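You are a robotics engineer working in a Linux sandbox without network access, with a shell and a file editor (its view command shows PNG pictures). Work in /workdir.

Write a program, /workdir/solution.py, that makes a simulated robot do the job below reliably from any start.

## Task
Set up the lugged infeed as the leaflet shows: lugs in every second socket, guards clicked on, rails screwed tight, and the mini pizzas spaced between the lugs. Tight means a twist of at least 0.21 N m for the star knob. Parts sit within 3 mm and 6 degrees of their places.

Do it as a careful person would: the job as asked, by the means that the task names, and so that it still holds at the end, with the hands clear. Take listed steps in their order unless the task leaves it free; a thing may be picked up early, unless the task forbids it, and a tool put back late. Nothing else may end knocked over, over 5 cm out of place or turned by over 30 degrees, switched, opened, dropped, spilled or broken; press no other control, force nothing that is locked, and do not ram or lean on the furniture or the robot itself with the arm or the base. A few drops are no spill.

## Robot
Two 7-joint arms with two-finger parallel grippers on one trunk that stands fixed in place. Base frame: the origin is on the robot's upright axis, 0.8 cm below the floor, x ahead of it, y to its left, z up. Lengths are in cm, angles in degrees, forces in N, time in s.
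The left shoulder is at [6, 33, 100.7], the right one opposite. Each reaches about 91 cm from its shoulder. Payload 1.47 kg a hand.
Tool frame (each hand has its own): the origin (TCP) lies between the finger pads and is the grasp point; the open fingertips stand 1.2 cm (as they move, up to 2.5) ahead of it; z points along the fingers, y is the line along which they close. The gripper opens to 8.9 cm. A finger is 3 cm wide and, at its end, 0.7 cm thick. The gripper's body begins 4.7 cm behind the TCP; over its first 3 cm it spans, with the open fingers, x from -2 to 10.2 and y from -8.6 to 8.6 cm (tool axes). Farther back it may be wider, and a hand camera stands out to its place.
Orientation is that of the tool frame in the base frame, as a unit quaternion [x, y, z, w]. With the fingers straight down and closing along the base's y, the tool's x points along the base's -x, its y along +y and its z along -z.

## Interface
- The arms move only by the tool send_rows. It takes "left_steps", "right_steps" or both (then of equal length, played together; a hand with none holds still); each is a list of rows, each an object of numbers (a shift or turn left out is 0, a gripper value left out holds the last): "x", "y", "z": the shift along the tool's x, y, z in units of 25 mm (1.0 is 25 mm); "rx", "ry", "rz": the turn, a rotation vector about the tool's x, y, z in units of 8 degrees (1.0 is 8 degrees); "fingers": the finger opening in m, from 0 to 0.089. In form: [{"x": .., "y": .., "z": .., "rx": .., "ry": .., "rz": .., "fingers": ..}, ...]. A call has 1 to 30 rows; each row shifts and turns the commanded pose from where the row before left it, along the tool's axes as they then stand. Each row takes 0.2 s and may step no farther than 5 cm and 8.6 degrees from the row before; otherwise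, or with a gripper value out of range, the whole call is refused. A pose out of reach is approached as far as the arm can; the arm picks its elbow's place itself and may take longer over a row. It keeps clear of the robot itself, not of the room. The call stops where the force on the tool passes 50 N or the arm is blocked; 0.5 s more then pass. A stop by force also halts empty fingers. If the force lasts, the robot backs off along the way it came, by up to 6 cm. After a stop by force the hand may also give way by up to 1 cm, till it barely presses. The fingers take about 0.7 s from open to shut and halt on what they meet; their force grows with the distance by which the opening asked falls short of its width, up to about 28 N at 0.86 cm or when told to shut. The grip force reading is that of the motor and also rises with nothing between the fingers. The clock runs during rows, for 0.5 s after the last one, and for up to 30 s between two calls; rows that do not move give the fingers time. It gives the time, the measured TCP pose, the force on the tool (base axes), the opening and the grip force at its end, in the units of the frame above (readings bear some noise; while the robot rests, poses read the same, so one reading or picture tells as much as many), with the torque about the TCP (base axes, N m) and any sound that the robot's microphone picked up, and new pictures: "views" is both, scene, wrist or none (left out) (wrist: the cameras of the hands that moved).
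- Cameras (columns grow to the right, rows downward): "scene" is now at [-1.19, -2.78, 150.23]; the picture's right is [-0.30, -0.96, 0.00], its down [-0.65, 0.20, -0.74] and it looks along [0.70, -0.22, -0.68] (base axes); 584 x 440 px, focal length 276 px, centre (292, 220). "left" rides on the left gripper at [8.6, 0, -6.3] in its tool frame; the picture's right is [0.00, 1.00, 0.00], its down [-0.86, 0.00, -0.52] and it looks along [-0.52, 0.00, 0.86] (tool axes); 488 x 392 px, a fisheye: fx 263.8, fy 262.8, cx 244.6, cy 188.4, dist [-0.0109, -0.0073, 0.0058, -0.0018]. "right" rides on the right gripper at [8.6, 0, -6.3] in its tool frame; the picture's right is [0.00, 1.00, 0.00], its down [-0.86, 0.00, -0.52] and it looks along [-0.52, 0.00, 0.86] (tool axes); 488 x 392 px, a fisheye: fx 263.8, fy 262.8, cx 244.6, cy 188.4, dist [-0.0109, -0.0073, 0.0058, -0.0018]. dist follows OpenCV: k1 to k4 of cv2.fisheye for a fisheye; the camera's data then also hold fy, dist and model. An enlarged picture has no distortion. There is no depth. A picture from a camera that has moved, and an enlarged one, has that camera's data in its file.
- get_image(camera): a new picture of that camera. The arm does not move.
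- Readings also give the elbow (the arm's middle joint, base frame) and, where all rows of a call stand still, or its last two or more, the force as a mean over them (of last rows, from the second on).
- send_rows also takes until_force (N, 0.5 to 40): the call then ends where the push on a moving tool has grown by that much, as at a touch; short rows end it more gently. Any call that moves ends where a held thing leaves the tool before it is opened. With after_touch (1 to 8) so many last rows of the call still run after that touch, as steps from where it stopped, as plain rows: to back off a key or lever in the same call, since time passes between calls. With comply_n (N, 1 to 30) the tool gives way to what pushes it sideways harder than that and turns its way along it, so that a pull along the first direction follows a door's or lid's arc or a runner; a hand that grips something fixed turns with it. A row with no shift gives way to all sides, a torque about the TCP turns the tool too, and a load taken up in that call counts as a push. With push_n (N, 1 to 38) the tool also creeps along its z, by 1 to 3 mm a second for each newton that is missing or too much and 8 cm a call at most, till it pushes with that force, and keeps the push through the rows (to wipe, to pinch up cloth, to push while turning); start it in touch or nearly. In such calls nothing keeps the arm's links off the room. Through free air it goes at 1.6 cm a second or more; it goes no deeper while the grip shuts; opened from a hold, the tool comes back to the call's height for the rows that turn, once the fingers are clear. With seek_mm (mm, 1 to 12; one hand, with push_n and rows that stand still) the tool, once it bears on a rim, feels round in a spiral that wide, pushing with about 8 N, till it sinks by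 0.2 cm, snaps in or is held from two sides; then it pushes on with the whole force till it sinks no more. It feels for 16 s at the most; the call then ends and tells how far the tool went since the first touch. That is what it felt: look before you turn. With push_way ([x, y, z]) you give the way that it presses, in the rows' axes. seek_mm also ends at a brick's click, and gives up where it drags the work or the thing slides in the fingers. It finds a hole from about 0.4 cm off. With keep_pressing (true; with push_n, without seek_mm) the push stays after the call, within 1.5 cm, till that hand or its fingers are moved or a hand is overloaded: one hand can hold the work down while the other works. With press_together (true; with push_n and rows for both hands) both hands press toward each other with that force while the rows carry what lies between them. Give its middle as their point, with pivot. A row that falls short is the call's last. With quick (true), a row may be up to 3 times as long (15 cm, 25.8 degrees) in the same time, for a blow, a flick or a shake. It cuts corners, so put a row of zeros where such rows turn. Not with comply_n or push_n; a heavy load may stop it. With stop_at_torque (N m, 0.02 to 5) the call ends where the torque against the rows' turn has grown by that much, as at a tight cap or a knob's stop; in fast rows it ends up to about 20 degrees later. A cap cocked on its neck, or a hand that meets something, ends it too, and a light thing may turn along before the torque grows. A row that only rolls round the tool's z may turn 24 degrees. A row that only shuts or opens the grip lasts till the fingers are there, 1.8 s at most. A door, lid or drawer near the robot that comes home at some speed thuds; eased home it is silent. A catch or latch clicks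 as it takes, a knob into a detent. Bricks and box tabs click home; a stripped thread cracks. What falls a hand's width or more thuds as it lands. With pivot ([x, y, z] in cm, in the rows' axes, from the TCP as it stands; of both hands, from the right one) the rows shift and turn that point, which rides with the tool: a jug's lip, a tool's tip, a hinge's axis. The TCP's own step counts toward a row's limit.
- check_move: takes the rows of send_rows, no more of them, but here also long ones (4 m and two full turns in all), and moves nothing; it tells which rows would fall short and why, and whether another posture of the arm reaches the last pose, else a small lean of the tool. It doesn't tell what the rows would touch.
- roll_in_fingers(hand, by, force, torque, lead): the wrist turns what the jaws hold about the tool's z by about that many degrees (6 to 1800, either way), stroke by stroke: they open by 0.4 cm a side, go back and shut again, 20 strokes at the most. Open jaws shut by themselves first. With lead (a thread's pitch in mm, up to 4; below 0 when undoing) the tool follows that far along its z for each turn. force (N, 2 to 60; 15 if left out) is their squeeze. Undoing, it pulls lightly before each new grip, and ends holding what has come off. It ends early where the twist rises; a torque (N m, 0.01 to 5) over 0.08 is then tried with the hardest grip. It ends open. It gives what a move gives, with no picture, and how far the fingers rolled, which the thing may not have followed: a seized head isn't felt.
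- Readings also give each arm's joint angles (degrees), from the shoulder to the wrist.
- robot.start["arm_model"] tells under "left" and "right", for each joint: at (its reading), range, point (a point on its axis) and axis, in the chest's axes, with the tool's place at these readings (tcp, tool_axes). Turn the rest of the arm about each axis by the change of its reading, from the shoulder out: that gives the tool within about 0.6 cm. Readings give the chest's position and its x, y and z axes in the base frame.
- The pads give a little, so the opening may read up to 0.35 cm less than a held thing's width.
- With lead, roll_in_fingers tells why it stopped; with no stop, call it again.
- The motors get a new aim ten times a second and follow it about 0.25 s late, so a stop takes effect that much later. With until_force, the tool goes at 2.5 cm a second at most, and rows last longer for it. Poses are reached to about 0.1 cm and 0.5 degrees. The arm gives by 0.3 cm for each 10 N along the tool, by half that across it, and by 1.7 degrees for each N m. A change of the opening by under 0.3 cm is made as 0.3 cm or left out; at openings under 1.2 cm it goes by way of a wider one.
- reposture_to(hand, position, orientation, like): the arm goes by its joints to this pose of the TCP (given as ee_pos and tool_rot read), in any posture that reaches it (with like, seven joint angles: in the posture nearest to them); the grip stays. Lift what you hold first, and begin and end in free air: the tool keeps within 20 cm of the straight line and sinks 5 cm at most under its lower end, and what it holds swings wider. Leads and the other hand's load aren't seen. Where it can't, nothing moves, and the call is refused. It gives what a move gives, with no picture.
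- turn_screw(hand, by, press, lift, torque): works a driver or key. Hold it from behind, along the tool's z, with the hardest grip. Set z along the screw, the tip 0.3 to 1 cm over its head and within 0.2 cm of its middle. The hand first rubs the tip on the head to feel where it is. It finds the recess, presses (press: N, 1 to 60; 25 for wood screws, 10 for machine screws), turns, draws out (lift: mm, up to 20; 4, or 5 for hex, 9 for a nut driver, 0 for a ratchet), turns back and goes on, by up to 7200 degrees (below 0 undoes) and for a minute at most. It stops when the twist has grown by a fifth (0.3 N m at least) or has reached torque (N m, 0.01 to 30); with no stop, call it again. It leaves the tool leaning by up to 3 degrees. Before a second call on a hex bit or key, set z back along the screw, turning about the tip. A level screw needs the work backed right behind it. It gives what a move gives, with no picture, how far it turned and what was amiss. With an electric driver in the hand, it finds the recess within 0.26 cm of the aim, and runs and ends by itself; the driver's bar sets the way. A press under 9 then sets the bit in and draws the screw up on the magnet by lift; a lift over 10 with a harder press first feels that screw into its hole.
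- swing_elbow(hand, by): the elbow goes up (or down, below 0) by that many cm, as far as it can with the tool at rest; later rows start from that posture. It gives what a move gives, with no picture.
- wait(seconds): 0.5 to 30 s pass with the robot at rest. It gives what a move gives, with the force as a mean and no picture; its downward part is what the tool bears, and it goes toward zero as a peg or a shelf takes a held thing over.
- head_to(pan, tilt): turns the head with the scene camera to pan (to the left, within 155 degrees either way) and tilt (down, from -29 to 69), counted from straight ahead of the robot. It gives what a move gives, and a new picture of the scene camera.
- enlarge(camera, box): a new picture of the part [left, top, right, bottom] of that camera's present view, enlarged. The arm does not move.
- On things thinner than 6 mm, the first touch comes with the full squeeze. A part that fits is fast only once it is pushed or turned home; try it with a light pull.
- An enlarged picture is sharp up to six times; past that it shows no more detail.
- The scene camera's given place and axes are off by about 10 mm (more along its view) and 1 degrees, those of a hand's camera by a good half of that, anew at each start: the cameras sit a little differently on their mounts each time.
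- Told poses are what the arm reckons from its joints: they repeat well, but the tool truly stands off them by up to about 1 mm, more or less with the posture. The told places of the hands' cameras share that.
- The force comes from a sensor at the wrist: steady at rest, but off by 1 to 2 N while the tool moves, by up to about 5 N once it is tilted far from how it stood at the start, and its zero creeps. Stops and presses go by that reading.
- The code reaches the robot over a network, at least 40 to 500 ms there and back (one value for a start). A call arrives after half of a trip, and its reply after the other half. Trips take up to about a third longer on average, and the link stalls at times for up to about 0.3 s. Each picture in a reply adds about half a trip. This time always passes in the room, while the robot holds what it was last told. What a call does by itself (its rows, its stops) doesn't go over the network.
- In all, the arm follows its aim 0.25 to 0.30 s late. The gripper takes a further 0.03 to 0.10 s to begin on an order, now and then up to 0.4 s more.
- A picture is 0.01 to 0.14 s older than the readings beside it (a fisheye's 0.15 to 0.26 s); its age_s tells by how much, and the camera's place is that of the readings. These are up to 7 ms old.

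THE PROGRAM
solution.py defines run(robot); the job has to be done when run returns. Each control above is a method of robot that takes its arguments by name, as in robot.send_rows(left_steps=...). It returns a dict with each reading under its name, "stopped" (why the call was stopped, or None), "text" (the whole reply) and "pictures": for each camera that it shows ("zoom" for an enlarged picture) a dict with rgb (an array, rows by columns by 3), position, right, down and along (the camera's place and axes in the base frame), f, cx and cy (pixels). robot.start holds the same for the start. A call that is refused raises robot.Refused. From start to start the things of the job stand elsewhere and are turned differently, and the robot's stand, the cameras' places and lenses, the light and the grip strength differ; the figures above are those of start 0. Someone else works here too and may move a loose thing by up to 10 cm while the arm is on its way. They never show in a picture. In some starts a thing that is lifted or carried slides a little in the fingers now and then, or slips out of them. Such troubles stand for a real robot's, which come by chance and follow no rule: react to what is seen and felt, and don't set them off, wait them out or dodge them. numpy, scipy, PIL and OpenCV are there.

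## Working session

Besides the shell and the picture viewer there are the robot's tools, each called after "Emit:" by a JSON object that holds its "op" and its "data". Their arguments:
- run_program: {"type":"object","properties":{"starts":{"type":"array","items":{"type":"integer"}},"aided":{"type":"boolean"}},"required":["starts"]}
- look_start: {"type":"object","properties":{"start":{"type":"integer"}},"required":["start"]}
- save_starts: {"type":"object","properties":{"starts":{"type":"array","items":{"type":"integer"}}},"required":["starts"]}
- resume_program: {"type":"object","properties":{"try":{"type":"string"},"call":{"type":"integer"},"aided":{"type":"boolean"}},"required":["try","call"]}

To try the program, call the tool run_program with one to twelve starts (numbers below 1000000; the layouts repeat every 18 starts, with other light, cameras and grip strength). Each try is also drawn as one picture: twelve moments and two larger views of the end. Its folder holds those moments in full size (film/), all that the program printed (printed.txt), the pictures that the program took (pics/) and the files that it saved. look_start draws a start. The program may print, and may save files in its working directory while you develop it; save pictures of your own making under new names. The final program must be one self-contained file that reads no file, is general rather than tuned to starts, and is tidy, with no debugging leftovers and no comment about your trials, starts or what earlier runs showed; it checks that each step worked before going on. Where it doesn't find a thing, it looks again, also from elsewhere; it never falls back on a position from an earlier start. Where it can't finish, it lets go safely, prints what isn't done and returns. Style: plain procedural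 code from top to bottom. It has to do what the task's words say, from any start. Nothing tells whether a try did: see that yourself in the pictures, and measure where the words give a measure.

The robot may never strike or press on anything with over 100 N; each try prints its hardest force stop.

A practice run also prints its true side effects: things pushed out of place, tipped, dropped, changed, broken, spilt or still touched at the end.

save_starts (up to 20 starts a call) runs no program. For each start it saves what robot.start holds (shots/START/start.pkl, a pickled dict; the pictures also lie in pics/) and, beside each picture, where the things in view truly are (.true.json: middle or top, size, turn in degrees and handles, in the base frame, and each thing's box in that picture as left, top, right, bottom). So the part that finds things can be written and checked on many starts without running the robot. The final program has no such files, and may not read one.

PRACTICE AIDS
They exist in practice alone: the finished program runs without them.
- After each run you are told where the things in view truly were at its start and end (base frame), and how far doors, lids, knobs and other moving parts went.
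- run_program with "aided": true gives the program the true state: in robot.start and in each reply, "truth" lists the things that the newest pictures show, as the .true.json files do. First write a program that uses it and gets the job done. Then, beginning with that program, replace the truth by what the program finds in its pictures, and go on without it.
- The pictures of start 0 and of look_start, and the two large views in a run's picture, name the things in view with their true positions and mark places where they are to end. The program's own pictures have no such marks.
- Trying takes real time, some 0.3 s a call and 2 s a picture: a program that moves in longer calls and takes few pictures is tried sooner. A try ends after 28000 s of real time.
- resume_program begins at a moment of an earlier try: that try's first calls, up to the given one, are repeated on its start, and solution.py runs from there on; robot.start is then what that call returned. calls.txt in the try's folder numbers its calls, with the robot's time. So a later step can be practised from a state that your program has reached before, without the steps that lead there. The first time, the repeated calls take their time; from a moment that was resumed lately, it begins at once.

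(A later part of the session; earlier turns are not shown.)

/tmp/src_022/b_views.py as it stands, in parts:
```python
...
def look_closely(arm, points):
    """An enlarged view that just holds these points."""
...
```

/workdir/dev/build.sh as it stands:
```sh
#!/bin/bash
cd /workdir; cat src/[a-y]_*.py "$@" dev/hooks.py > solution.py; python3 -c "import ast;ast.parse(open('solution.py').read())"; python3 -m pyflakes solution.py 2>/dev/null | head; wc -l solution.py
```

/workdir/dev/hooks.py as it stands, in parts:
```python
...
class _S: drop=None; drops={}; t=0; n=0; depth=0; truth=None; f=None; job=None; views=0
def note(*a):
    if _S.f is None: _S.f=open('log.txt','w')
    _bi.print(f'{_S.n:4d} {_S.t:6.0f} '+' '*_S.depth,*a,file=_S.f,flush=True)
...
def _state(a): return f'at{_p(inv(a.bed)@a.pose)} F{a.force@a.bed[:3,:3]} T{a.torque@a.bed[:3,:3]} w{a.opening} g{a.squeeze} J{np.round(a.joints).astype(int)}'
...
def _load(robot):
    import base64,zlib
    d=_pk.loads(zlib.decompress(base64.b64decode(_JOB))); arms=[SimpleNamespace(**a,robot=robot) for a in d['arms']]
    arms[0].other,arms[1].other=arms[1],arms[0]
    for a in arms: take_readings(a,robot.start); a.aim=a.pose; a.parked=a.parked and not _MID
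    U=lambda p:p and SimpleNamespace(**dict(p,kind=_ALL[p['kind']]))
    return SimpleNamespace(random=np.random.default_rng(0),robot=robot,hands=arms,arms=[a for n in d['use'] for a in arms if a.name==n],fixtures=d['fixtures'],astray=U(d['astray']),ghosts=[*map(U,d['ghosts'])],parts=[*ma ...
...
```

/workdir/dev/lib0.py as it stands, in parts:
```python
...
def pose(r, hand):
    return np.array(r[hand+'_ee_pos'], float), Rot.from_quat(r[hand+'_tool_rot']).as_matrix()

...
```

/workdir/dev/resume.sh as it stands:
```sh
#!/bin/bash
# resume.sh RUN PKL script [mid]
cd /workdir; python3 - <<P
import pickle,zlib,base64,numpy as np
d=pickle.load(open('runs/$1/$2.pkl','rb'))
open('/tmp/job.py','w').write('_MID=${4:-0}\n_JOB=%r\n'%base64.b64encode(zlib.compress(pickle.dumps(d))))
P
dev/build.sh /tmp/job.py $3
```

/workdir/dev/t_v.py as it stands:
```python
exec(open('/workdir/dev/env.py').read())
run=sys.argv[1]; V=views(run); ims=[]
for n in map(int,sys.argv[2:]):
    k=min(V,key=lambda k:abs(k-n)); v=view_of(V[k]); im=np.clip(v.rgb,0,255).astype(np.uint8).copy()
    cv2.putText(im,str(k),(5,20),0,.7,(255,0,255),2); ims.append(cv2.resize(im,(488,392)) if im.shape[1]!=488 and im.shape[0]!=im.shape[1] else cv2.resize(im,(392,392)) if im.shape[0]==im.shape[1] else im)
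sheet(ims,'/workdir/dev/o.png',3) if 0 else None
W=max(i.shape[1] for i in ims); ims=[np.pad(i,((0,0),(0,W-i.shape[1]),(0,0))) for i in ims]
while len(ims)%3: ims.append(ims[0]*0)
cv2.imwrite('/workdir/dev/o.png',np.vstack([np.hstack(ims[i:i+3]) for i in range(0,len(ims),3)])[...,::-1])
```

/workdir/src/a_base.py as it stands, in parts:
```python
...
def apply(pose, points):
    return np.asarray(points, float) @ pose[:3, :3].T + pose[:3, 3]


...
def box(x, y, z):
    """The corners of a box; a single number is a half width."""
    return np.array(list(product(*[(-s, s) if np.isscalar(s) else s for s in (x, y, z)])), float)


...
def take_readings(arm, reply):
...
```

Emit:
{"op": "run_program", "data": {"starts": [36,37,39,40,41,43,44,46], "aided": true}}

```text
start 36: the program ran to its end; ended at 6703 s after 4084 calls; force stops 1, the hardest at 50 N; side effects: none; picture: runs/025_start36/film.png
truly, at the start (base frame, cm): pusher lug middle [61.8, 25.0, 76.7], turned -96.0 degrees; pusher lug middle [61.2, 20.0, 76.7], turned -96.0 degrees; pusher lug middle [66.2, 24.5, 76.7], turned -96.0 degrees; pusher lug middle [65.7, 19.5, 76.7], turned -96.0 degrees; pusher lug middle [70.7, 24.0, 76.7], turned -96.0 degrees; pusher lug middle [70.2, 19.0, 76.7], turned -96.0 degrees; guide rail middle [84.9, 6.4, 74.6], turned -88.0 degrees; guide rail middle [80.2, -40.2, 74.6], turned -96.0 degrees; pepperoni mini pizza middle [52.5, -55.2, 75.5], turned -105.0 degrees; spinach mini pizza middle [65.8, -67.2, 75.5], turned -55.0 degrees; pepperoni mini pizza middle [50.3, -62.9, 75.5], turned -5.0 degrees; spinach mini pizza middle [60.2, -57.3, 75.5], turned 45.0 degrees; pepperoni mini pizza middle [67.9, -59.4, 75.5], turned 95.0 degrees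; sprocket guard middle [53.6, 5.3, 74.8], turned -97.0 degrees; sprocket guard middle [50.5, -31.0, 74.8], turned -33.0 degrees; star knob middle [54.0, -18.4, 75.2], turned -90.0 degrees
truly, at the end (base frame, cm): pusher lug middle [67.3, -2.8, 79.4], turned -96.0 degrees; pusher lug middle [64.1, -32.6, 79.4], turned -96.0 degrees; pusher lug middle [66.2, -12.7, 79.4], turned -96.0 degrees; pusher lug middle [63.0, -42.5, 79.4], turned -96.0 degrees; pusher lug middle [65.2, -22.7, 79.4], turned 84.0 degrees; pusher lug middle [67.6, 7.2, 80.2], turned 84.0 degrees; guide rail middle [60.1, -17.1, 79.6], turned -96.0 degrees; guide rail middle [71.1, -18.2, 79.2], turned -96.0 degrees; pepperoni mini pizza middle [67.9, 2.2, 79.7], turned -57.0 degrees; spinach mini pizza middle [64.6, -27.8, 79.7], turned -26.0 degrees; pepperoni mini pizza middle [63.6, -37.6, 79.7], turned 25.0 degrees; spinach mini pizza middle [66.8, -7.7, 79.7], turned 73.0 degrees; pepperoni mini pizza middle [65.7, -17.7, 79.7], turned 109.0 degrees; sprocket guard middle [62.6, -46.4, 79.8], turned 84.0 degrees; sprocket guard middle [54.4, -12.9, 74.8], turned 76.0 degrees; star knob middle [53.5, -17.2, 75.2], turned -104.0 degrees
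252 Trying again, since the part is not in the fingers.
276 Trying again, since the part is not in the fingers.
320 Trying again, since the part is not in the fingers.
359 Trying again, since the lug is not where it was.
552 Trying again, since the part is not in the fingers.
579 Trying again, since the part is not in the fingers.
728 FAILED a guard was not found
745 Trying again, since the part is not in the fingers.
890 Trying again, since the part is not in the fingers.
928 Trying again, since the part is not in the fingers.
988 Trying again, since the knob is not where it was.
1037 Trying again, since the fingers met something.
1367 Trying again, since the knob is not where it was.
1437 Trying again, since the knob is stuck.
1492 Trying again, since the knob is not where it was.
1580 Trying again, since the knob is not where it was.
1688 Trying again, since the knob is not where it was.
1741 Trying again, since the knob is not where it was.
1803 Trying again, since the knob is not where it was.
1862 Trying again, since the knob is not where it was.
1867 FAILED a knob could not be fitted
2012 Trying again, since the part is not in the fingers.
2535 Trying again, since the knob is not where it was.
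2613 Trying again, since the knob is not where it was.
2771 Trying again, since the knob is not where it was.
2855 Trying again, since the knob is not where it was.
2920 Trying again, since the knob is not where it was.
3042 Trying again, since the knob is stuck.
3090 Trying again, since the knob is stuck.
3127 Trying again, since the knob is stuck.
3174 Trying again, since the knob is stuck.
3213 Trying again, since the knob is stuck.
3250 Trying again, since the knob is stuck.
3288 Trying again, since the knob is stuck.
3338 Trying again, since the knob is stuck.
3377 Trying again, since the knob is stuck.
3425 Trying again, since the knob is stuck.
3474 Trying again, since the knob is stuck.
3522 Trying again, since the knob is stuck.
3559 Trying again, since the knob is stuck.
3600 Trying again, since the knob is stuck.
3648 Trying again, since the knob is stuck.
3687 Trying again, since the knob is stuck.
3736 Trying again, since the knob is stuck.
3765 Trying again, since the knob is stuck.
3803 Trying again, since the knob is stuck.
3852 Trying again, since the knob is stuck.
3859 FAILED a knob could not be fitted
3871 Trying again, since the part is not in the fingers.
3908 Trying again, since the part is not in the fingers.
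4080 The infeed is set up.

start 37: the program ran to its end; ended at 1373 s after 898 calls; force stops 0; side effects: lug guard on the floor; picture: runs/025_start37/film.png
truly, at the start (base frame, cm): pusher lug middle [58.9, 36.3, 76.8], turned -91.0 degrees; pusher lug middle [58.8, 31.3, 76.8], turned -91.0 degrees; pusher lug middle [63.4, 36.3, 76.8], turned -91.0 degrees; pusher lug middle [63.3, 31.3, 76.8], turned -91.0 degrees; pusher lug middle [67.9, 36.2, 76.8], turned -91.0 degrees; pusher lug middle [67.8, 31.2, 76.8], turned -91.0 degrees; guide rail middle [82.2, 22.4, 74.7], turned -99.0 degrees; guide rail middle [83.6, -33.1, 74.7], turned -89.0 degrees; pepperoni mini pizza middle [57.1, -46.5, 75.6], turned -90.0 degrees; spinach mini pizza middle [73.1, -54.6, 75.6], turned -40.0 degrees; pepperoni mini pizza middle [57.1, -54.5, 75.6], turned 10.0 degrees; spinach mini pizza middle [65.1, -46.6, 75.6], turned 60.0 degrees; pepperoni mini pizza middle [73.1, -46.6, 75.6], turned 110.0 degrees; sprocket guard middle [54.8, 14.0, 74.9], turned -85.0 degrees; sprocket guard middle [51.8, -26.8, 74.9], turned -88.0 degrees; star knob middle [55.3, 24.2, 75.3], turned 88.0 degrees
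truly, at the end (base frame, cm): pusher lug middle [67.2, 19.2, 79.5], turned -91.0 degrees; pusher lug middle [66.9, -10.8, 79.5], turned -90.0 degrees; pusher lug middle [67.1, 9.2, 79.5], turned -91.0 degrees; pusher lug middle [66.8, -20.8, 79.5], turned 90.0 degrees; pusher lug middle [67.0, -0.8, 79.5], turned -91.0 degrees; pusher lug middle [66.7, -30.8, 79.5], turned -91.0 degrees; guide rail middle [82.2, 22.4, 74.7], turned -99.0 degrees; guide rail middle [74.4, -22.5, 79.7], turned -81.0 degrees; pepperoni mini pizza middle [57.1, -46.5, 75.6], turned -90.0 degrees; spinach mini pizza middle [73.1, -54.6, 75.6], turned -40.0 degrees; pepperoni mini pizza middle [57.1, -54.5, 75.6], turned 10.0 degrees; spinach mini pizza middle [65.1, -46.6, 75.6], turned 60.0 degrees; pepperoni mini pizza middle [73.1, -46.6, 75.6], turned 110.0 degrees; sprocket guard middle [66.7, -34.7, 79.9], turned 89.0 degrees; sprocket guard middle [53.6, 2.3, 0.9], turned -156.0 degrees; star knob middle [55.3, 24.2, 75.3], turned 88.0 degrees
172 Trying again, since the part is not in the fingers.
194 Trying again, since the part is not in the fingers.
257 Trying again, since the part is not in the fingers.
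283 Trying again, since the part is not in the fingers.
432 Trying again, since the part is not in the fingers.
451 Trying again, since the part is not in the fingers.
591 FAILED a guard was not found
627 Trying again, since the part is not in the fingers.
654 Trying again, since the part is not in the fingers.
680 Trying again, since the part is not in the fingers.
706 Trying again, since the part is not in the fingers.
732 Trying again, since the part is not in the fingers.
758 Trying again, since the part is not in the fingers.
784 Trying again, since the part is not in the fingers.
810 Trying again, since the part is not in the fingers.
836 Trying again, since the part is not in the fingers.
862 Trying again, since the part is not in the fingers.
888 Trying again, since the part is not in the fingers.
894 Stopped, since a rail could not be fitted. Not done: rails, star knobs, pizzas.

start 39: the program ran to its end; ended at 1593 s after 842 calls; force stops 1, the hardest at 50 N; side effects: lug rail on the floor; picture: runs/025_start39/film.png
truly, at the start (base frame, cm): pusher lug middle [63.4, 30.7, 76.4], turned -96.0 degrees; pusher lug middle [62.8, 25.7, 76.4], turned -96.0 degrees; pusher lug middle [67.9, 30.2, 76.4], turned -96.0 degrees; pusher lug middle [67.3, 25.2, 76.4], turned -96.0 degrees; pusher lug middle [72.3, 29.7, 76.4], turned -96.0 degrees; pusher lug middle [71.8, 24.7, 76.4], turned -96.0 degrees; guide rail middle [86.8, 9.8, 74.3], turned -91.0 degrees; guide rail middle [79.7, -41.2, 74.3], turned -103.0 degrees; pepperoni mini pizza middle [50.5, -50.2, 75.2], turned -35.0 degrees; spinach mini pizza middle [66.4, -61.6, 75.2], turned -46.0 degrees; pepperoni mini pizza middle [50.5, -60.0, 75.2], turned 4.0 degrees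; spinach mini pizza middle [59.2, -52.8, 75.2], turned 54.0 degrees; pepperoni mini pizza middle [67.2, -53.6, 75.2], turned 104.0 degrees; sprocket guard middle [54.3, 8.6, 74.5], turned -117.0 degrees; sprocket guard middle [52.1, -23.0, 74.5], turned -16.0 degrees; star knob middle [56.9, 20.2, 74.9], turned 141.0 degrees
truly, at the end (base frame, cm): pusher lug middle [69.9, 12.8, 79.1], turned -97.0 degrees; pusher lug middle [66.5, -17.0, 79.1], turned -97.0 degrees; pusher lug middle [68.8, 2.9, 79.1], turned -97.0 degrees; pusher lug middle [65.4, -26.9, 79.1], turned -97.0 degrees; pusher lug middle [67.6, -7.0, 79.1], turned -96.0 degrees; pusher lug middle [64.2, -36.8, 79.1], turned 84.0 degrees; guide rail middle [31.1, -14.6, 5.1], turned -59.0 degrees; guide rail middle [72.7, -12.6, 79.3], turned 83.0 degrees; pepperoni mini pizza middle [50.5, -50.2, 75.2], turned -35.0 degrees; spinach mini pizza middle [66.4, -61.6, 75.2], turned -46.0 degrees; pepperoni mini pizza middle [50.5, -60.0, 75.2], turned 4.0 degrees; spinach mini pizza middle [59.2, -52.8, 75.2], turned 54.0 degrees; pepperoni mini pizza middle [67.2, -53.6, 75.2], turned 104.0 degrees; sprocket guard middle [70.3, 16.7, 79.5], turned -96.0 degrees; sprocket guard middle [63.8, -40.7, 79.5], turned -96.0 degrees; star knob middle [56.9, 20.2, 74.9], turned 141.0 degrees
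110 Trying again, since the part is not in the fingers.
194 Trying again, since the part is not in the fingers.
229 Trying again, since the part is not in the fingers.
411 Trying again, since the part is not in the fingers.
436 Trying again, since the part is not in the fingers.
548 Trying again, since the guard did not click.
587 Trying again, since the guard did not click.
668 Trying again, since the part is not in the fingers.
838 Stopped, since a rail was not found. Not done: rails, star knobs, pizzas.

start 40: the program ran to its end; ended at 1602 s after 770 calls; force stops 1, the hardest at 58 N; side effects: none; picture: runs/025_start40/film.png
truly, at the start (base frame, cm): pusher lug middle [59.4, 37.9, 76.8], turned -90.0 degrees; pusher lug middle [59.4, 32.9, 76.8], turned -90.0 degrees; pusher lug middle [63.9, 37.9, 76.8], turned -90.0 degrees; pusher lug middle [63.9, 32.9, 76.8], turned -90.0 degrees; pusher lug middle [68.4, 37.9, 76.8], turned -90.0 degrees; pusher lug middle [68.4, 32.9, 76.8], turned -90.0 degrees; guide rail middle [87.4, 21.5, 74.6], turned -90.0 degrees; guide rail middle [85.6, -30.0, 74.6], turned -86.0 degrees; pepperoni mini pizza middle [54.4, -39.5, 75.5], turned 128.0 degrees; spinach mini pizza middle [70.6, -52.2, 75.5], turned -53.0 degrees; pepperoni mini pizza middle [55.0, -48.6, 75.5], turned -3.0 degrees; spinach mini pizza middle [63.3, -42.1, 75.5], turned 173.0 degrees; pepperoni mini pizza middle [72.4, -44.4, 75.5], turned 97.0 degrees; sprocket guard middle [55.3, 13.5, 74.9], turned -76.0 degrees; sprocket guard middle [52.4, -26.0, 74.9], turned -98.0 degrees; star knob middle [53.7, 6.7, 75.2], turned 35.0 degrees
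truly, at the end (base frame, cm): pusher lug middle [67.8, 20.9, 79.5], turned -90.0 degrees; pusher lug middle [67.9, -9.2, 79.5], turned -90.0 degrees; pusher lug middle [67.9, 10.9, 79.5], turned -90.0 degrees; pusher lug middle [67.9, -19.1, 79.5], turned -90.0 degrees; pusher lug middle [67.9, 0.9, 79.5], turned -90.0 degrees; pusher lug middle [67.9, -29.1, 79.5], turned 90.0 degrees; guide rail middle [86.3, 23.6, 76.4], turned -89.0 degrees; guide rail middle [73.4, -4.1, 79.6], turned 90.0 degrees; pepperoni mini pizza middle [54.4, -39.5, 75.5], turned 128.0 degrees; spinach mini pizza middle [70.6, -52.2, 75.5], turned -53.0 degrees; pepperoni mini pizza middle [55.0, -48.6, 75.5], turned -3.0 degrees; spinach mini pizza middle [63.3, -42.1, 75.5], turned 173.0 degrees; pepperoni mini pizza middle [72.4, -44.4, 75.5], turned 97.0 degrees; sprocket guard middle [67.9, 24.8, 79.9], turned -90.0 degrees; sprocket guard middle [67.9, -33.0, 79.9], turned -90.0 degrees; star knob middle [53.7, 6.7, 75.2], turned 35.0 degrees
114 Trying again, since the part is not in the fingers.
138 Trying again, since the part is not in the fingers.
163 Trying again, since the part is not in the fingers.
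189 Trying again, since the part is not in the fingers.
388 Trying again, since the part is not in the fingers.
414 Trying again, since the part is not in the fingers.
587 Trying again, since the part is not in the fingers.
766 Stopped, since a rail was not found. Not done: rails, star knobs, pizzas.

start 41: the program ran to its end; ended at 5475 s after 3630 calls; force stops 0; side effects: none; picture: runs/025_start41/film.png
truly, at the start (base frame, cm): pusher lug middle [56.7, 48.0, 76.7], turned -88.0 degrees; pusher lug middle [56.9, 43.0, 76.7], turned -88.0 degrees; pusher lug middle [61.2, 48.2, 76.7], turned -88.0 degrees; pusher lug middle [61.4, 43.2, 76.7], turned -88.0 degrees; pusher lug middle [65.7, 48.3, 76.7], turned -88.0 degrees; pusher lug middle [65.9, 43.3, 76.7], turned -88.0 degrees; guide rail middle [80.8, 32.9, 74.5], turned -81.0 degrees; guide rail middle [82.1, -19.4, 74.5], turned -88.0 degrees; pepperoni mini pizza middle [56.8, -33.4, 75.4], turned -102.0 degrees; spinach mini pizza middle [70.8, -44.4, 75.4], turned -52.0 degrees; pepperoni mini pizza middle [55.2, -41.2, 75.4], turned -2.0 degrees; spinach mini pizza middle [64.6, -35.0, 75.4], turned 48.0 degrees; pepperoni mini pizza middle [72.5, -36.6, 75.4], turned 98.0 degrees; sprocket guard middle [52.1, 21.5, 74.8], turned -59.0 degrees; sprocket guard middle [52.7, -11.3, 74.8], turned -45.0 degrees; star knob middle [55.0, 2.3, 75.1], turned -67.0 degrees
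truly, at the end (base frame, cm): pusher lug middle [65.8, 31.3, 79.4], turned -88.0 degrees; pusher lug middle [66.7, 1.3, 79.4], turned -88.0 degrees; pusher lug middle [66.1, 21.3, 79.4], turned -88.0 degrees; pusher lug middle [67.0, -8.7, 79.4], turned 92.0 degrees; pusher lug middle [66.4, 11.3, 79.4], turned -88.0 degrees; pusher lug middle [67.3, -18.6, 79.4], turned -88.0 degrees; guide rail middle [72.1, 6.6, 79.5], turned 92.0 degrees; guide rail middle [61.0, 6.0, 79.5], turned -88.0 degrees; pepperoni mini pizza middle [65.8, 26.3, 79.6], turned 25.0 degrees; spinach mini pizza middle [66.9, -3.7, 79.6], turned -32.0 degrees; pepperoni mini pizza middle [67.2, -13.7, 79.6], turned 13.0 degrees; spinach mini pizza middle [66.3, 16.4, 79.6], turned 125.0 degrees; pepperoni mini pizza middle [66.6, 6.4, 79.6], turned 103.0 degrees; sprocket guard middle [65.6, 35.2, 79.8], turned 92.0 degrees; sprocket guard middle [67.4, -22.6, 79.8], turned 92.0 degrees; star knob middle [59.6, 21.1, 80.6], turned 22.0 degrees
153 Trying again, since the part is not in the fingers.
177 Trying again, since the part is not in the fingers.
208 Trying again, since the part is not in the fingers.
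365 Trying again, since the part is not in the fingers.
416 Trying again, since the part is not in the fingers.
762 Trying again, since the part is not in the fingers.
845 Trying again, since the part is not in the fingers.
870 Trying again, since the knob is not where it was.
2223 Trying again, since the fingers met something.
2285 Trying again, since the knob is not where it was.
2336 Trying again, since the knob is not where it was.
2999 Trying again, since the part is not in the fingers.
3025 Trying again, since the part is not in the fingers.
3050 Trying again, since the part is not in the fingers.
3083 Trying again, since the part is not in the fingers.
3133 Trying again, since the part is not in the fingers.
3229 Trying again, since the pizza is not where it was.
3303 Trying again, since the pizza is not where it was.
3529 Trying again, since the pizza is not where it was.
3626 The infeed is set up.

start 43: the program ran to its end; ended at 6033 s after 3683 calls; force stops 0; side effects: none; picture: runs/025_start43/film.png
truly, at the start (base frame, cm): pusher lug middle [59.2, 31.6, 76.3], turned -93.0 degrees; pusher lug middle [58.9, 26.6, 76.3], turned -93.0 degrees; pusher lug middle [63.7, 31.4, 76.3], turned -93.0 degrees; pusher lug middle [63.4, 26.4, 76.3], turned -93.0 degrees; pusher lug middle [68.2, 31.2, 76.3], turned -93.0 degrees; pusher lug middle [67.9, 26.2, 76.3], turned -93.0 degrees; guide rail middle [83.8, 17.0, 74.1], turned -100.0 degrees; guide rail middle [79.6, -34.5, 74.1], turned -87.0 degrees; pepperoni mini pizza middle [51.6, -50.8, 75.0], turned -86.0 degrees; spinach mini pizza middle [68.1, -57.7, 75.0], turned -36.0 degrees; pepperoni mini pizza middle [52.1, -58.8, 75.0], turned 14.0 degrees; spinach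 mini pizza middle [59.6, -50.3, 75.0], turned 64.0 degrees; pepperoni mini pizza middle [67.6, -49.7, 75.0], turned 114.0 degrees; sprocket guard middle [51.3, 8.2, 74.4], turned -98.0 degrees; sprocket guard middle [51.8, -26.7, 74.4], turned -102.0 degrees; star knob middle [54.7, 1.1, 74.7], turned 167.0 degrees
truly, at the end (base frame, cm): pusher lug middle [65.9, -5.7, 79.0], turned -92.0 degrees; pusher lug middle [65.5, -15.7, 79.0], turned -92.0 degrees; pusher lug middle [66.4, 4.3, 79.0], turned 88.0 degrees; pusher lug middle [65.0, -25.7, 79.0], turned 87.0 degrees; pusher lug middle [66.9, 14.2, 79.0], turned 87.0 degrees; pusher lug middle [64.6, -35.7, 79.0], turned -93.0 degrees; guide rail middle [60.1, -10.4, 79.1], turned -93.0 degrees; guide rail middle [71.2, -10.9, 78.7], turned -93.0 degrees; pepperoni mini pizza middle [65.4, -10.5, 79.2], turned 8.0 degrees; spinach mini pizza middle [68.1, -57.7, 75.0], turned -36.0 degrees; pepperoni mini pizza middle [52.1, -58.8, 75.0], turned 14.0 degrees; spinach mini pizza middle [66.2, -0.7, 79.2], turned 81.0 degrees; pepperoni mini pizza middle [66.8, 9.3, 79.2], turned 124.0 degrees; sprocket guard middle [67.1, 18.1, 79.4], turned -93.0 degrees; sprocket guard middle [64.4, -39.6, 79.4], turned -93.0 degrees; star knob middle [58.5, -25.4, 80.2], turned 49.0 degrees
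174 Trying again, since the part is not in the fingers.
281 Trying again, since the part is not in the fingers.
307 Trying again, since the part is not in the fingers.
363 Trying again, since the part is not in the fingers.
416 Trying again, since the part is not in the fingers.
467 Trying again, since the part is not in the fingers.
506 Trying again, since the part is not in the fingers.
751 Trying again, since the part is not in the fingers.
809 Trying again, since the part is not in the fingers.
839 Trying again, since the part is not in the fingers.
1306 Trying again, since the knob is not where it was.
1387 Trying again, since the knob is not where it was.
1549 Trying again, since the part is not in the fingers.
1599 Trying again, since the knob is not where it was.
1715 Trying again, since the part is not in the fingers.
1760 Trying again, since the part is not in the fingers.
2653 Trying again, since the knob is not where it was.
2704 Trying again, since the knob is not where it was.
2869 Trying again, since it found no way there; nothing moved.
3068 Trying again, since the part is not in the fingers.
3160 Trying again, since the part is not in the fingers.
3209 Trying again, since the part is not in the fingers.
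3249 Trying again, since the pizza is not where it was.
3406 Trying again, since the part is not in the fingers.
3503 Trying again, since the fingers met something.
3654 Trying again, since the pizza is not where it was.
3679 FAILED a pizza could not be fitted
3679 Stopped, since a pizza could not be fitted. Not done: pizzas.

start 44: the program ran to its end; ended at 1328 s after 865 calls; force stops 1, the hardest at 50 N; side effects: none; picture: runs/025_start44/film.png
truly, at the start (base frame, cm): pusher lug middle [58.6, 39.3, 77.6], turned -91.0 degrees; pusher lug middle [58.6, 34.3, 77.6], turned -91.0 degrees; pusher lug middle [63.1, 39.2, 77.6], turned -91.0 degrees; pusher lug middle [63.1, 34.2, 77.6], turned -91.0 degrees; pusher lug middle [67.6, 39.2, 77.6], turned -91.0 degrees; pusher lug middle [67.6, 34.2, 77.6], turned -91.0 degrees; guide rail middle [82.4, 26.2, 75.5], turned -89.0 degrees; guide rail middle [85.7, -20.4, 75.5], turned -93.0 degrees; pepperoni mini pizza middle [51.8, -43.9, 76.4], turned 160.0 degrees; spinach mini pizza middle [68.9, -52.4, 76.4], turned -151.0 degrees; pepperoni mini pizza middle [53.6, -52.4, 76.4], turned 13.0 degrees; spinach mini pizza middle [61.3, -44.1, 76.4], turned 63.0 degrees; pepperoni mini pizza middle [69.3, -43.7, 76.4], turned 113.0 degrees; sprocket guard middle [54.9, 15.8, 75.7], turned 72.0 degrees; sprocket guard middle [53.3, -20.7, 75.7], turned -85.0 degrees; star knob middle [55.2, -11.7, 76.1], turned 173.0 degrees
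truly, at the end (base frame, cm): pusher lug middle [67.0, 22.2, 80.3], turned -90.0 degrees; pusher lug middle [66.7, -7.8, 80.3], turned -91.0 degrees; pusher lug middle [66.9, 12.2, 80.3], turned -90.0 degrees; pusher lug middle [66.6, -17.8, 80.3], turned 89.0 degrees; pusher lug middle [66.7, 2.2, 80.3], turned -91.0 degrees; pusher lug middle [66.5, -27.8, 80.3], turned -91.0 degrees; guide rail middle [73.3, 7.3, 81.0], turned 89.0 degrees; guide rail middle [71.4, -20.8, 82.2], turned -82.0 degrees; pepperoni mini pizza middle [51.8, -43.9, 76.4], turned 160.0 degrees; spinach mini pizza middle [68.9, -52.4, 76.4], turned -151.0 degrees; pepperoni mini pizza middle [53.6, -52.4, 76.4], turned 13.0 degrees; spinach mini pizza middle [61.3, -44.1, 76.4], turned 63.0 degrees; pepperoni mini pizza middle [69.3, -43.7, 76.4], turned 113.0 degrees; sprocket guard middle [67.0, 26.1, 80.7], turned -91.0 degrees; sprocket guard middle [66.5, -31.7, 80.7], turned -91.0 degrees; star knob middle [55.2, -11.7, 76.1], turned 173.0 degrees
153 Trying again, since the part is not in the fingers.
320 Trying again, since the guard did not click.
439 Trying again, since the part is not in the fingers.
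518 Trying again, since the fingers met something.
566 Trying again, since the fingers met something.
593 Trying again, since the fingers met something.
618 Trying again, since the fingers met something.
667 Trying again, since the fingers met something.
818 Trying again, since the part did not go in.
861 Stopped, since a rail could not be fitted. Not done: rails, star knobs, pizzas.

start 46: the program ran to its end; ended at 3243 s after 1837 calls; force stops 1, the hardest at 50 N; side effects: none; picture: runs/025_start46/film.png
truly, at the start (base frame, cm): pusher lug middle [60.9, 43.8, 76.6], turned -92.0 degrees; pusher lug middle [60.7, 38.8, 76.6], turned -92.0 degrees; pusher lug middle [65.4, 43.6, 76.6], turned -92.0 degrees; pusher lug middle [65.2, 38.6, 76.6], turned -92.0 degrees; pusher lug middle [69.9, 43.5, 76.6], turned -92.0 degrees; pusher lug middle [69.7, 38.5, 76.6], turned -92.0 degrees; guide rail middle [87.1, 26.4, 74.5], turned -93.0 degrees; guide rail middle [85.7, -26.0, 74.5], turned -96.0 degrees; pepperoni mini pizza middle [54.6, -37.2, 75.4], turned -101.0 degrees; spinach mini pizza middle [73.2, -46.9, 75.4], turned -40.0 degrees; pepperoni mini pizza middle [55.3, -47.4, 75.4], turned 166.0 degrees; spinach mini pizza middle [65.2, -38.9, 75.4], turned 60.0 degrees; pepperoni mini pizza middle [73.2, -38.9, 75.4], turned 110.0 degrees; sprocket guard middle [54.1, 19.4, 74.7], turned -111.0 degrees; sprocket guard middle [51.9, -15.5, 74.7], turned -86.0 degrees; star knob middle [56.3, -8.7, 75.1], turned -67.0 degrees
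truly, at the end (base frame, cm): pusher lug middle [68.4, 16.5, 79.3], turned -92.0 degrees; pusher lug middle [68.8, 26.5, 79.3], turned 88.0 degrees; pusher lug middle [68.1, 6.5, 79.3], turned -92.0 degrees; pusher lug middle [67.0, -23.5, 79.3], turned -92.0 degrees; pusher lug middle [67.7, -3.5, 79.3], turned -92.0 degrees; pusher lug middle [67.4, -13.5, 79.3], turned -92.0 degrees; guide rail middle [73.5, 1.3, 79.5], turned 88.0 degrees; guide rail middle [62.3, 1.7, 79.5], turned -92.0 degrees; pepperoni mini pizza middle [68.6, 21.4, 79.6], turned -27.0 degrees; spinach mini pizza middle [67.7, -8.5, 79.6], turned -25.0 degrees; pepperoni mini pizza middle [67.4, -18.5, 79.6], turned -179.0 degrees; spinach mini pizza middle [68.3, 11.4, 79.6], turned -68.0 degrees; pepperoni mini pizza middle [68.0, 1.5, 79.6], turned 110.0 degrees; sprocket guard middle [68.9, 30.4, 79.7], turned 88.0 degrees; sprocket guard middle [66.9, -27.4, 79.7], turned -92.0 degrees; star knob middle [73.8, -13.7, 80.6], turned -37.0 degrees
137 Trying again, since the part is not in the fingers.
291 Trying again, since the lug is not where it was.
324 Trying again, since the part is not in the fingers.
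446 Trying again, since the part is not in the fingers.
683 Trying again, since the part is not in the fingers.
708 Trying again, since the part is not in the fingers.
748 Trying again, since the guard did not click.
827 Trying again, since the part is not in the fingers.
1169 Trying again, since the part is not in the fingers.
1600 FAILED a knob was not found
1610 Trying again, since the part is not in the fingers.
1676 Trying again, since the part is not in the fingers.
1704 Trying again, since the part is not in the fingers.
1833 The infeed is set up.
```

```bash
cd /workdir && cat > dev/S <<'E'
#!/bin/bash
# S kind width runs...
k=$1; w=$2; shift; shift
python3 /workdir/dev/summ.py "$@" | grep "^==\|$k" | grep "^==\|<" | sed -E 's/<[0-9]+ (STOP stopped in row [0-9]+: FORCED|the held thing)[^>]*>//g; s/ the part is not in the fingers./ DROP/g; s/ is not where it was./ gone/g; s/ the fingers met something./ met/g; s/\+{3,}/+/g; s/ T-?[0-9.]+[-+.0-9]+/ T/g; s/( L){4,}/ L*/g; s/( E0\.[0-5][0-9]){3,}/ e*/g; s/  +/ /g' | cut -c1-$w
E
chmod +x dev/S; dev/S " lug \| guard " 330 025_start{36,37,39,43,44,46}
```

```text
== 025_start36
96 fit . lug 25,0: [l8] <106 DROP> L E0.91 [l8] <131 DROP> L E0.84 [none] [l8] 0.03 [r0] 0.99 1.06 1.01 1.08 1.17 -0.05
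216 fit . lug 5,0: [none] [l8] 1.02 0.00 [r0] <252 DROP> L E0.86 [r0] <276 DROP> L E0.88 [r4] 0.31 [r38] <320 DROP> L E0.92 [r0] 0.30 <359 the lug gone> L E0.90 [l0] -0.03 [r38] q0.79 -0.15 [r0] 1.15 0.12
539 fit . guard 29,0: [r0] <552 DROP> L E1.00 [l52] <579 DROP> L E0.56 [r4] 0.73 0.71 0.71 0.73 1.61 snap 0.56 0.14
639 fit . guard -29,0: L* E0.32 L* <728 PRINT FAILED a guard was not found>
== 025_start37
160 fit . lug 15,0: [l0] <172 DROP> L E0.88 [l0] <194 DROP> L E0.88 [l4] 0.31 [r30] q0.7 0.14 [r8] <257 DROP> L E0.85 [r4] <283 DROP> L E0.89 [r0] 0.02 [r30] 0.06 [r4] 1.09 -0.01
419 fit . guard 29,0: [r0] thud, thud <432 DROP> L [l0] <451 DROP> L E1.00 [l4] 0.01 [r0] 0.88 0.87 1.25 0.12 0.15 snap
518 fit . guard -29,0: L* E0.11 L L L <591 PRINT FAILED a guard was not found>
== 025_start39
100 fit . lug 25,0: [l4] <110 DROP> L E0.89 [r0] 0.30 [r30] -0.15 [r0] 1.03 0.01
181 fit . lug 15,0: [l4] <194 DROP> L E0.85 E0.89 [l0] <229 DROP> L E0.86 [l0] 0.00 [l30] 1.34 0.33 [r0] -0.04
399 fit . guard -29,0: [l0] <411 DROP> L E1.00 [l0] <436 DROP> L E1.00 [l0] 0.01 [l30] q0.6 -0.07 q0.7 [l8] 0.03 [r52] 0.10 q0.58 [l8] 0.31 0.07 <548 the guard did not click.> L E0.87 [l8] -0.03 0.06 <582 the force on the tool passed its limit at 50 > <587 the guard did not click.> L E0.87 [l4] 0.71 0.02 0.08 snap 
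== 025_start43
143 fit . lug 15,0: [l0] -0.00 [r0] <174 DROP> L E0.88 [r0] q0.75 0.31 [r30] 0.36 [r0] 1.01 -0.01
272 fit . lug -5,0: [l4] <281 DROP> L E0.93 [l0] <307 DROP> L E0.90 [r0] FREE lug#0(-17.51,-1.43,0.28 y-0.2 t13.0) DISLODGE -0.05 L E0.93 [r0] [l4] <363 DROP> L E0.96 [r0] [l8] 1.00 0.01
400 fit . lug -15,0: [r0] [r0] [r0] FREE lug#0(-33.82,5.02,-4.42 y99.0 t18.3) DISLODGE <416 DROP> L E0.92 [r0] [r0] FREE lug#0(-34.10,5.35,-4.45 y96.8 t17.5) DISLODGE -0.21 L E0.92 [l0] q0.63 <467 DROP> L E0.91 E0.03 [r0] [r0] FREE lug#0(-23.01,-13.38,-4.70 y98.1 t0.0) DISLODGE <506 DROP> L E0.91 [r0] [r0] FREE lug#0(-23.29,-13.
738 fit . guard -29,0: [l0] <751 DROP> L E1.00 [l0] 0.14 0.27 snap
== 025_start44
141 fit . lug 15,0: [l30] <153 DROP> L E0.82 [l38] 0.13 q0.77 [l30] -0.24 [r0] 1.02 -0.01
293 fit . guard 29,0: [r4] 0.12 0.17 <315 the force on the tool passed its limit at 50 > <320 the guard did not click.> L E0.85 [r0] -0.02 0.15 snap
== 025_start46
101 fit . lug 25,0: [l0] 1.11 1.02 0.01 [r4] <137 DROP> L E0.00 [l0] 1.03 0.02 [r4] 1.00 -0.03
197 fit . lug 15,0: [l22] 2.49 2.48 2.50 2.49 2.50 2.44 2.46 1.71 1.89 2.13 1.18 [r0] 1.85 1.84 1.83 1.79 1.71 1.59 0.69 <291 the lug gone> L E0.83 E0.91 [r0] <324 DROP> L E0.90 [r4] q0.63 0.80 [r22] -0.00 [r30] -0.22 [l30] q0.68 -0.09 [r0] 0.00
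433 fit . lug 5,0: [l4] <446 DROP> L E0.93 [r0] FREE lug#0(-3.37,-0.22,0.28 y-6.5 t18.8) DISLODGE q0.6 -0.27 L E0.95 E0.35 [r0] [l4] -0.01
670 fit . guard -29,0: [l0] <683 DROP> L E1.00 [l30] <708 DROP> L E0.99 [l8] 0.11 0.13 <748 the force on the tool passed its limit at 50 > <748 the guard did not click.> L E1.00 [l0] 0.62 0.01 0.13 snap
```

```bash
cd /workdir && dev/L 025_start44 302 316 190 | grep -v "true\| q \| now"; dev/L 025_start39 570 583 190 | grep -v "true\| q \| now";  dev/L 025_start46 733 748 190 | grep -v "true\| q \| now"; dev/L 025_start37 427 434 150 | grep "put\|STOP\|let_go"
```

```text
 303 486 close_on right 5.00 0 -> None at(17.96,-13.35,-1.82 y-174.8 t176.0) F[-0.1 -0.4 0. ] T[ 0.08 -0.02 0. ] w5.0 g28.2 J[ 17 22 -1 124 -6 36 -74]
 303 486 pick -> (0.18,0.00,2.88 y-0.0 t176.0) 
 303 486 > put . right guard(17.98,-13.34,-4.70 y-174.8 t0.0) (0.18,0.00,2.88 y-0.0 t176.0) leg[right c35 grasp(0.05,0.00,2.86 y0.0 t176.0) end(28.90,0.00,0.30 y180.0 t0.0) True 0] 
 306 492 carried (28.91,-0.00,4.61 y-180.0 t0.2)
 309 499 lower right (66.40,-31.76,82.56 y89.4 t176.0) 10 -> 0.12 at(28.84,0.06,3.30 y-179.9 t175.9) F[ 0.23 -2.9 4.8 ] T[ 0.06 -0.06 -0.02] w5.0 g27.8 J[ 7 35 -6 92 -1 53 -86]
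 311 501 let_go right 6.20 -> None at(28.53,-0.07,6.99 y-179.8 t175.9) F[ 0.3 -0.4 -0.3] T[ 0.06 0.02 -0.01] w6.22 g0.0 J[ 7 32 -6 91 -1 58 -86]
 311 501 > press_guard right (28.90,0.00,0.30 y180.0 t0.0) 
 314 507 lower right (66.40,-31.61,84.27 y89.4 t176.0) -> 0.17 at(28.66,0.03,5.06 y-179.8 t176.0) F[ 0.31 -0.6 0.8 ] T[ 0.08 0.03 -0.01] w2.04 g0.2 J[ 7 33 -6 92 -1 56 -86]
 570 1070 close_on left 5.00 0 -> None at(-29.07,-0.10,3.24 y-0.6 t172.0) F[0.4 0.05 0.2 ] T[0. 0.08 0. ] w5.01 g28.0 J[ 8 47 6 73 4 59 -88]
 570 1070 pick -> (-0.28,0.00,2.93 y-180.0 t172.0) 
 570 1070 > put . left guard(-28.95,-0.07,0.30 y179.5 t0.0) (-0.28,0.00,2.93 y-180.0 t172.0) leg[left c19 grasp(0.11,-0.00,2.95 y180.0 t172.0) end(-28.90,0.00,0.30 y180.0 t0.0) True 0] 
 573 1074 carried (-28.92,-0.00,3.28 y179.9 t0.0)
 576 1081 lower left (70.47,16.83,81.63 y-96.5 t172.0) 10 -> -0.03 at(-29.04,-0.01,3.21 y-0.1 t172.0) F[-0.03 -1.51 3.3 ] T[-0.12 0.05 0. ] w5.01 g27.9 J[ 8 48 6 73 4 59 -87]
 578 1084 let_go left 6.20 -> None at(-29.65,0.03,6.91 y-0.0 t172.0) F[ 0.26 0.33 -0.5 ] T[-0.06 0.05 -0.01] w6.21 g0.1 J[ 7 45 6 71 4 64 -87]
 578 1084 > press_guard left (-28.90,0.00,0.30 y180.0 t0.0) 
 581 1089 lower left (70.49,17.05,83.37 y-96.5 t172.0) -> 0.06 at(-29.31,0.05,5.04 y-0.1 t172.0) F[ 0.71 -0.02 1. ] T[-0.01 0.13 0. ] w2.01 g0.2 J[ 7 46 6 72 4 61 -87]
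 734 1299 carried (-28.82,0.00,4.94 y179.8 t0.1)
 737 1306 lower left (68.95,30.90,81.56 y-91.9 t172.0) 10 -> 0.11 at(-29.35,-0.04,3.37 y-0.1 t172.3) F[ 0.8 -3.07 5.2 ] T[-0.2 -0.08 0.02] w5.04 g27.8 J[ 12 41 -11 85 -1 55 -87]
 739 1308 let_go left 6.20 -> None at(-28.85,-0.01,6.96 y-0.3 t172.1) F[-0.7 -0.12 -1.4 ] T[ 0. -0.04 -0.02] w6.23 g0.1 J[ 13 38 -11 83 -2 60 -87]
 739 1308 > press_guard left (-28.90,0.00,0.30 y180.0 t0.0) 
 742 1314 lower left (68.92,30.07,83.29 y-91.9 t172.0) -> 0.13 at(-28.60,0.07,5.12 y-0.1 t172.2) F[-0.81 0.17 0.1 ] T[-0.05 -0.06 -0.01] w2.03 g0.1 J[ 13 40 -10 84 -2 58 -86]
 748 1330 PRINT Trying again, since the guard did not click.
 429 696 > put . right guard(21.06,-14.94,-4.70 y-177.7 t0.0) (0.00,0.00,2.75 y0.0 t179.9) leg[right c6 grasp(0.00,0.00,2.76 y0.0 t180.0) end(28.90,0.
 431 701 STOP stopped in row 14: FORCED the held thing left the tool
 434 704 let_go right 7.42 -> None at(24.28,-8.90,9.59 y107.7 t179.8) F[ 1. 0.41 -0.4 ] T[-0.06 0.14 0. ] w7.4 g0.0 J[ 12 15 -9 113 3 52 -16]
```

```bash
cd /workdir && for r in "025_start44 315 320" "025_start39 582 587" "025_start39 538 548" "025_start46 743 748"; do set -- $r; awk -v a=$2 -v b=$3 '$1>=a && $1<=b' runs/$1/log.txt | sed 's/  */ /g' | cut -c1-260; awk -v a=$2 -v b=$3 '$1>=a-1 && $1<=b {printf "%s:%s ",$1,$2}' runs/$1/calls.txt; echo; done; echo; for d in runs/02[235]_start*; do awk '/> press_guard/{p=1} p&&/ lower /{n=$1; h=$0; sub(/.*-> /,"",h); split(h,a," "); hh=a[3] a[4]} p&&/HEARD/{printf "%d%s ", $1-n, hh; p=0} /did not click/{printf "X%s ",hh; p=0}' $d/log.txt; echo -n "| "; done
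```

```text
 315 508 STOP stopped in row 5 (right hand): the force on the tool passed its limit at 50 N (the readings are from after the stop); the commanded pose is now the me
 320 522 PRINT Trying again, since the guard did not click.
314:506.6 315:508.1 316:511.2 317:514.2 318:517.2 319:520.3 320:521.7 
 582 1092 STOP stopped in row 10 (left hand): the force on the tool passed its limit at 50 N (the readings are from after the stop); the commanded pose is now the me
 587 1107 PRINT Trying again, since the guard did not click.
581:1089.1 582:1091.7 583:1095.9 584:1099.0 585:1102.1 586:1105.3 587:1107.4 
 539 995 let_go left 6.20 -> None at(-28.22,-0.04,6.98 y0.1 t172.0) F[ 0.18 0.22 -0.3 ] T[-0.05 0.05 0.01] w6.21 g0.1 J[ 4 50 23 66 -27 71 -67]
 539 995 > press_guard left (-28.90,0.00,0.30 y180.0 t0.0) 
 542 1001 lower left (70.40,16.36,83.37 y-96.5 t172.0) -> 0.07 at(-28.56,0.02,5.05 y0.1 t172.0) F[-0.2 -0.02 0.5 ] T[-0.01 0.01 0. ] w2.01 g0.3 J[ 3 51 23 67 -27 69 -67]
 548 1018 PRINT Trying again, since the guard did not click.
537:992.2 538:993.8 539:995.1 540:996.4 541:997.4 542:1000.8 543:1003.9 544:1007.1 545:1010.2 546:1013.3 547:1016.5 548:1018.1 
 748 1330 STOP stopped in row 2 (left hand): the force on the tool passed its limit at 50 N (the readings are from after the stop); the commanded pose is now the mea
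 748 1330 PRINT Trying again, since the guard did not click.
742:1313.5 743:1316.5 744:1319.5 745:1322.5 746:1325.6 747:1328.6 748:1329.5 

| 3y-180.0t179.5) 2y0.2t179.7) | 1y-179.7t179.7) 1y0.1t179.8) | 1y-0.1t179.8) 1y-0.2t179.6) | 2y0.1t179.8) 1y-0.0t179.6) | 1y179.9t179.8) 1y-0.3t180.0) | | | 1y-180.0t179.8) 1y-0.2t179.7) | 2y-179.9t179.9) 1y-0.0t179.9) | 1y0.0t179.9) 2y0.3t179.9) | 2y179.9t179.7) 3y-0.1t179.7) | | 2y-0.0t179.6) | 3y-0.3t179.8) Xy0.1t172.0) Xy-0.1t172.0) 2y-0.3t175.8) | 1y-0.3t175.9) 2y-0.4t179.8) | 2y179.9t179.9) 1y180.0t179.3) | 1y-0.1t179.8) 1y-0.0t179.7) | Xy-179.8t176.0) 2y180.0t180.0) 2y-0.4t180.0) | 1y-180.0t179.9) Xy-0.1t172.2) 2y0.2t179.6) | 
```

```bash
cd /workdir && ls runs/025_start44/job* | tr '\n' ' ' | sed 's/runs.025_start44.//g' | cut -c1-200; cat > /tmp/r.py <<'E'


def run(robot):
    job=_load(robot); arm=job.hands[1]
    way=(-arm.pose[2,:3]).tolist()
    def tr():
        look_closely(arm,apply(arm.bed,box((25,33),4,(0,3))))
        for t in _S.truth:
            if 'guard' in t['name'] and norm(t['centre']-arm.pose[:3,3])<8: note('T',apply(inv(arm.bed),t['centre']),t['tilt'])
    tr()
    for f in (16,16,23,30,38):
        r=robot.send_rows(right_steps=[{}]*12,push_n=f,push_way=way); take_readings(arm,r); arm.aim=arm.pose
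        note(f,_state(arm),r['text'][:150].replace('\n',' ')); tr()
E
dev/resume.sh 025_start44 job293 /tmp/r.py 1
```

```text
job102.pkl job119.pkl job141.pkl job159.pkl job185.pkl job200.pkl job221.pkl job241.pkl job260.pkl job277.pkl job293.pkl job326.pkl job358.pkl job377.pkl job401.pkl job422.pkl job445.pkl job507.pkl jo
1863 solution.py
```

Emit:
{"op": "resume_program", "data": {"try": "025_start44", "call": 314, "aided": true}}

```text
start 44: the program ran to its end; ended at 520 s after 11 calls; force stops 0; side effects: lug guard is still touched; picture: runs/026_start44/film.png
truly, at the start (base frame, cm): pusher lug middle [58.6, 39.3, 77.6], turned -91.0 degrees; pusher lug middle [58.6, 34.3, 77.6], turned -91.0 degrees; pusher lug middle [63.1, 39.2, 77.6], turned -91.0 degrees; pusher lug middle [63.1, 34.2, 77.6], turned -91.0 degrees; pusher lug middle [67.6, 39.2, 77.6], turned -91.0 degrees; pusher lug middle [67.6, 34.2, 77.6], turned -91.0 degrees; guide rail middle [82.4, 26.2, 75.5], turned -89.0 degrees; guide rail middle [85.7, -20.4, 75.5], turned -93.0 degrees; pepperoni mini pizza middle [51.8, -43.9, 76.4], turned 160.0 degrees; spinach mini pizza middle [68.9, -52.4, 76.4], turned -151.0 degrees; pepperoni mini pizza middle [53.6, -52.4, 76.4], turned 13.0 degrees; spinach mini pizza middle [61.3, -44.1, 76.4], turned 63.0 degrees; pepperoni mini pizza middle [69.3, -43.7, 76.4], turned 113.0 degrees; sprocket guard middle [54.9, 15.8, 75.7], turned 72.0 degrees; sprocket guard middle [53.3, -20.7, 75.7], turned -85.0 degrees; star knob middle [55.2, -11.7, 76.1], turned 173.0 degrees
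truly, at the end (base frame, cm): pusher lug middle [67.0, 22.2, 80.3], turned -91.0 degrees; pusher lug middle [66.7, -7.8, 80.3], turned -91.0 degrees; pusher lug middle [66.9, 12.2, 80.3], turned -90.0 degrees; pusher lug middle [66.6, -17.8, 80.3], turned 89.0 degrees; pusher lug middle [66.8, 2.2, 80.3], turned -91.0 degrees; pusher lug middle [66.5, -27.8, 80.3], turned -90.0 degrees; guide rail middle [82.4, 26.2, 75.5], turned -89.0 degrees; guide rail middle [85.7, -20.4, 75.5], turned -93.0 degrees; pepperoni mini pizza middle [51.8, -43.9, 76.4], turned 160.0 degrees; spinach mini pizza middle [68.9, -52.4, 76.4], turned -151.0 degrees; pepperoni mini pizza middle [53.6, -52.4, 76.4], turned 13.0 degrees; spinach mini pizza middle [61.3, -44.1, 76.4], turned 63.0 degrees; pepperoni mini pizza middle [69.3, -43.7, 76.4], turned 113.0 degrees; sprocket guard middle [54.9, 15.8, 75.7], turned 72.0 degrees; sprocket guard middle [66.5, -31.7, 80.7], turned -91.0 degrees; star knob middle [55.2, -11.7, 76.1], turned 173.0 degrees
```

```bash
cd /workdir && sed 's/  */ /g' runs/026_start44/log.txt | cut -c1-230; python3 dev/t_v.py 026_start44 1 3 11
```

```text
 1 0 T [28.82 0.11 1.42] 0
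 2 506 16 at(28.59,0.34,4.87 y-180.0 t176.5) F[ 0.04 -3.5 17.1 ] T[-0.1 0.18 0.02] w2.07 g0.9 J[ 6 34 -5 92 -1 54 -86] time: 506.2 left_ee_pos: [37.14, 69.56, 100.7] left_tool_rot: [0.908, 0.419, 0.0, 0.0] left_wrist_force: [-0.2,
 3 506 T [28.82 0.11 1.42] 3
 4 510 16 at(28.59,0.31,4.87 y-180.0 t176.4) F[-0.18 -2.2 15.2 ] T[-0. 0.15 0.01] w2.07 g0.4 J[ 6 33 -5 92 -1 54 -86] time: 509.5 left_ee_pos: [37.14, 69.56, 100.7] left_tool_rot: [0.908, 0.419, 0.0, 0.0] left_wrist_force: [-0.1, 
 5 510 T [28.82 0.11 1.42] 3
 6 513 23 at(28.60,0.48,4.91 y-180.0 t176.2) F[ 0.35 -4.2 23.2 ] T[-0.14 0.28 -0.01] w2.04 g1.8 J[ 6 34 -5 92 -1 54 -86] time: 512.7 left_ee_pos: [37.12, 69.55, 100.7] left_tool_rot: [0.908, 0.419, 0.0, 0.0] left_wrist_force: [0.0
 7 513 T [28.82 0.11 1.42] 3
 8 516 30 at(28.61,0.53,4.90 y-180.0 t176.4) F[ 0.38 -7. 30.7 ] T[-0.37 0.28 -0.01] w2.07 g2.8 J[ 6 34 -5 91 -1 54 -86] time: 515.9 left_ee_pos: [37.1, 69.56, 100.71] left_tool_rot: [0.908, 0.419, 0.0, 0.0] left_wrist_force: [-0.2
 9 516 T [28.82 0.11 1.42] 3
 10 520 HEARD ['heard: snap']
 10 520 38 at(28.66,0.75,4.84 y-180.0 t176.5) F[ 1.48 -7.88 37.6 ] T[-0.48 0.47 0.13] w2.59 g5.1 J[ 6 34 -4 91 -1 54 -87] time: 519.7 left_ee_pos: [37.09, 69.56, 100.71] left_tool_rot: [0.908, 0.419, 0.0, 0.001] left_wrist_force: 
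 11 520 T [28.82 0.11 1.32] 0
 11 520 END cpu 1
```

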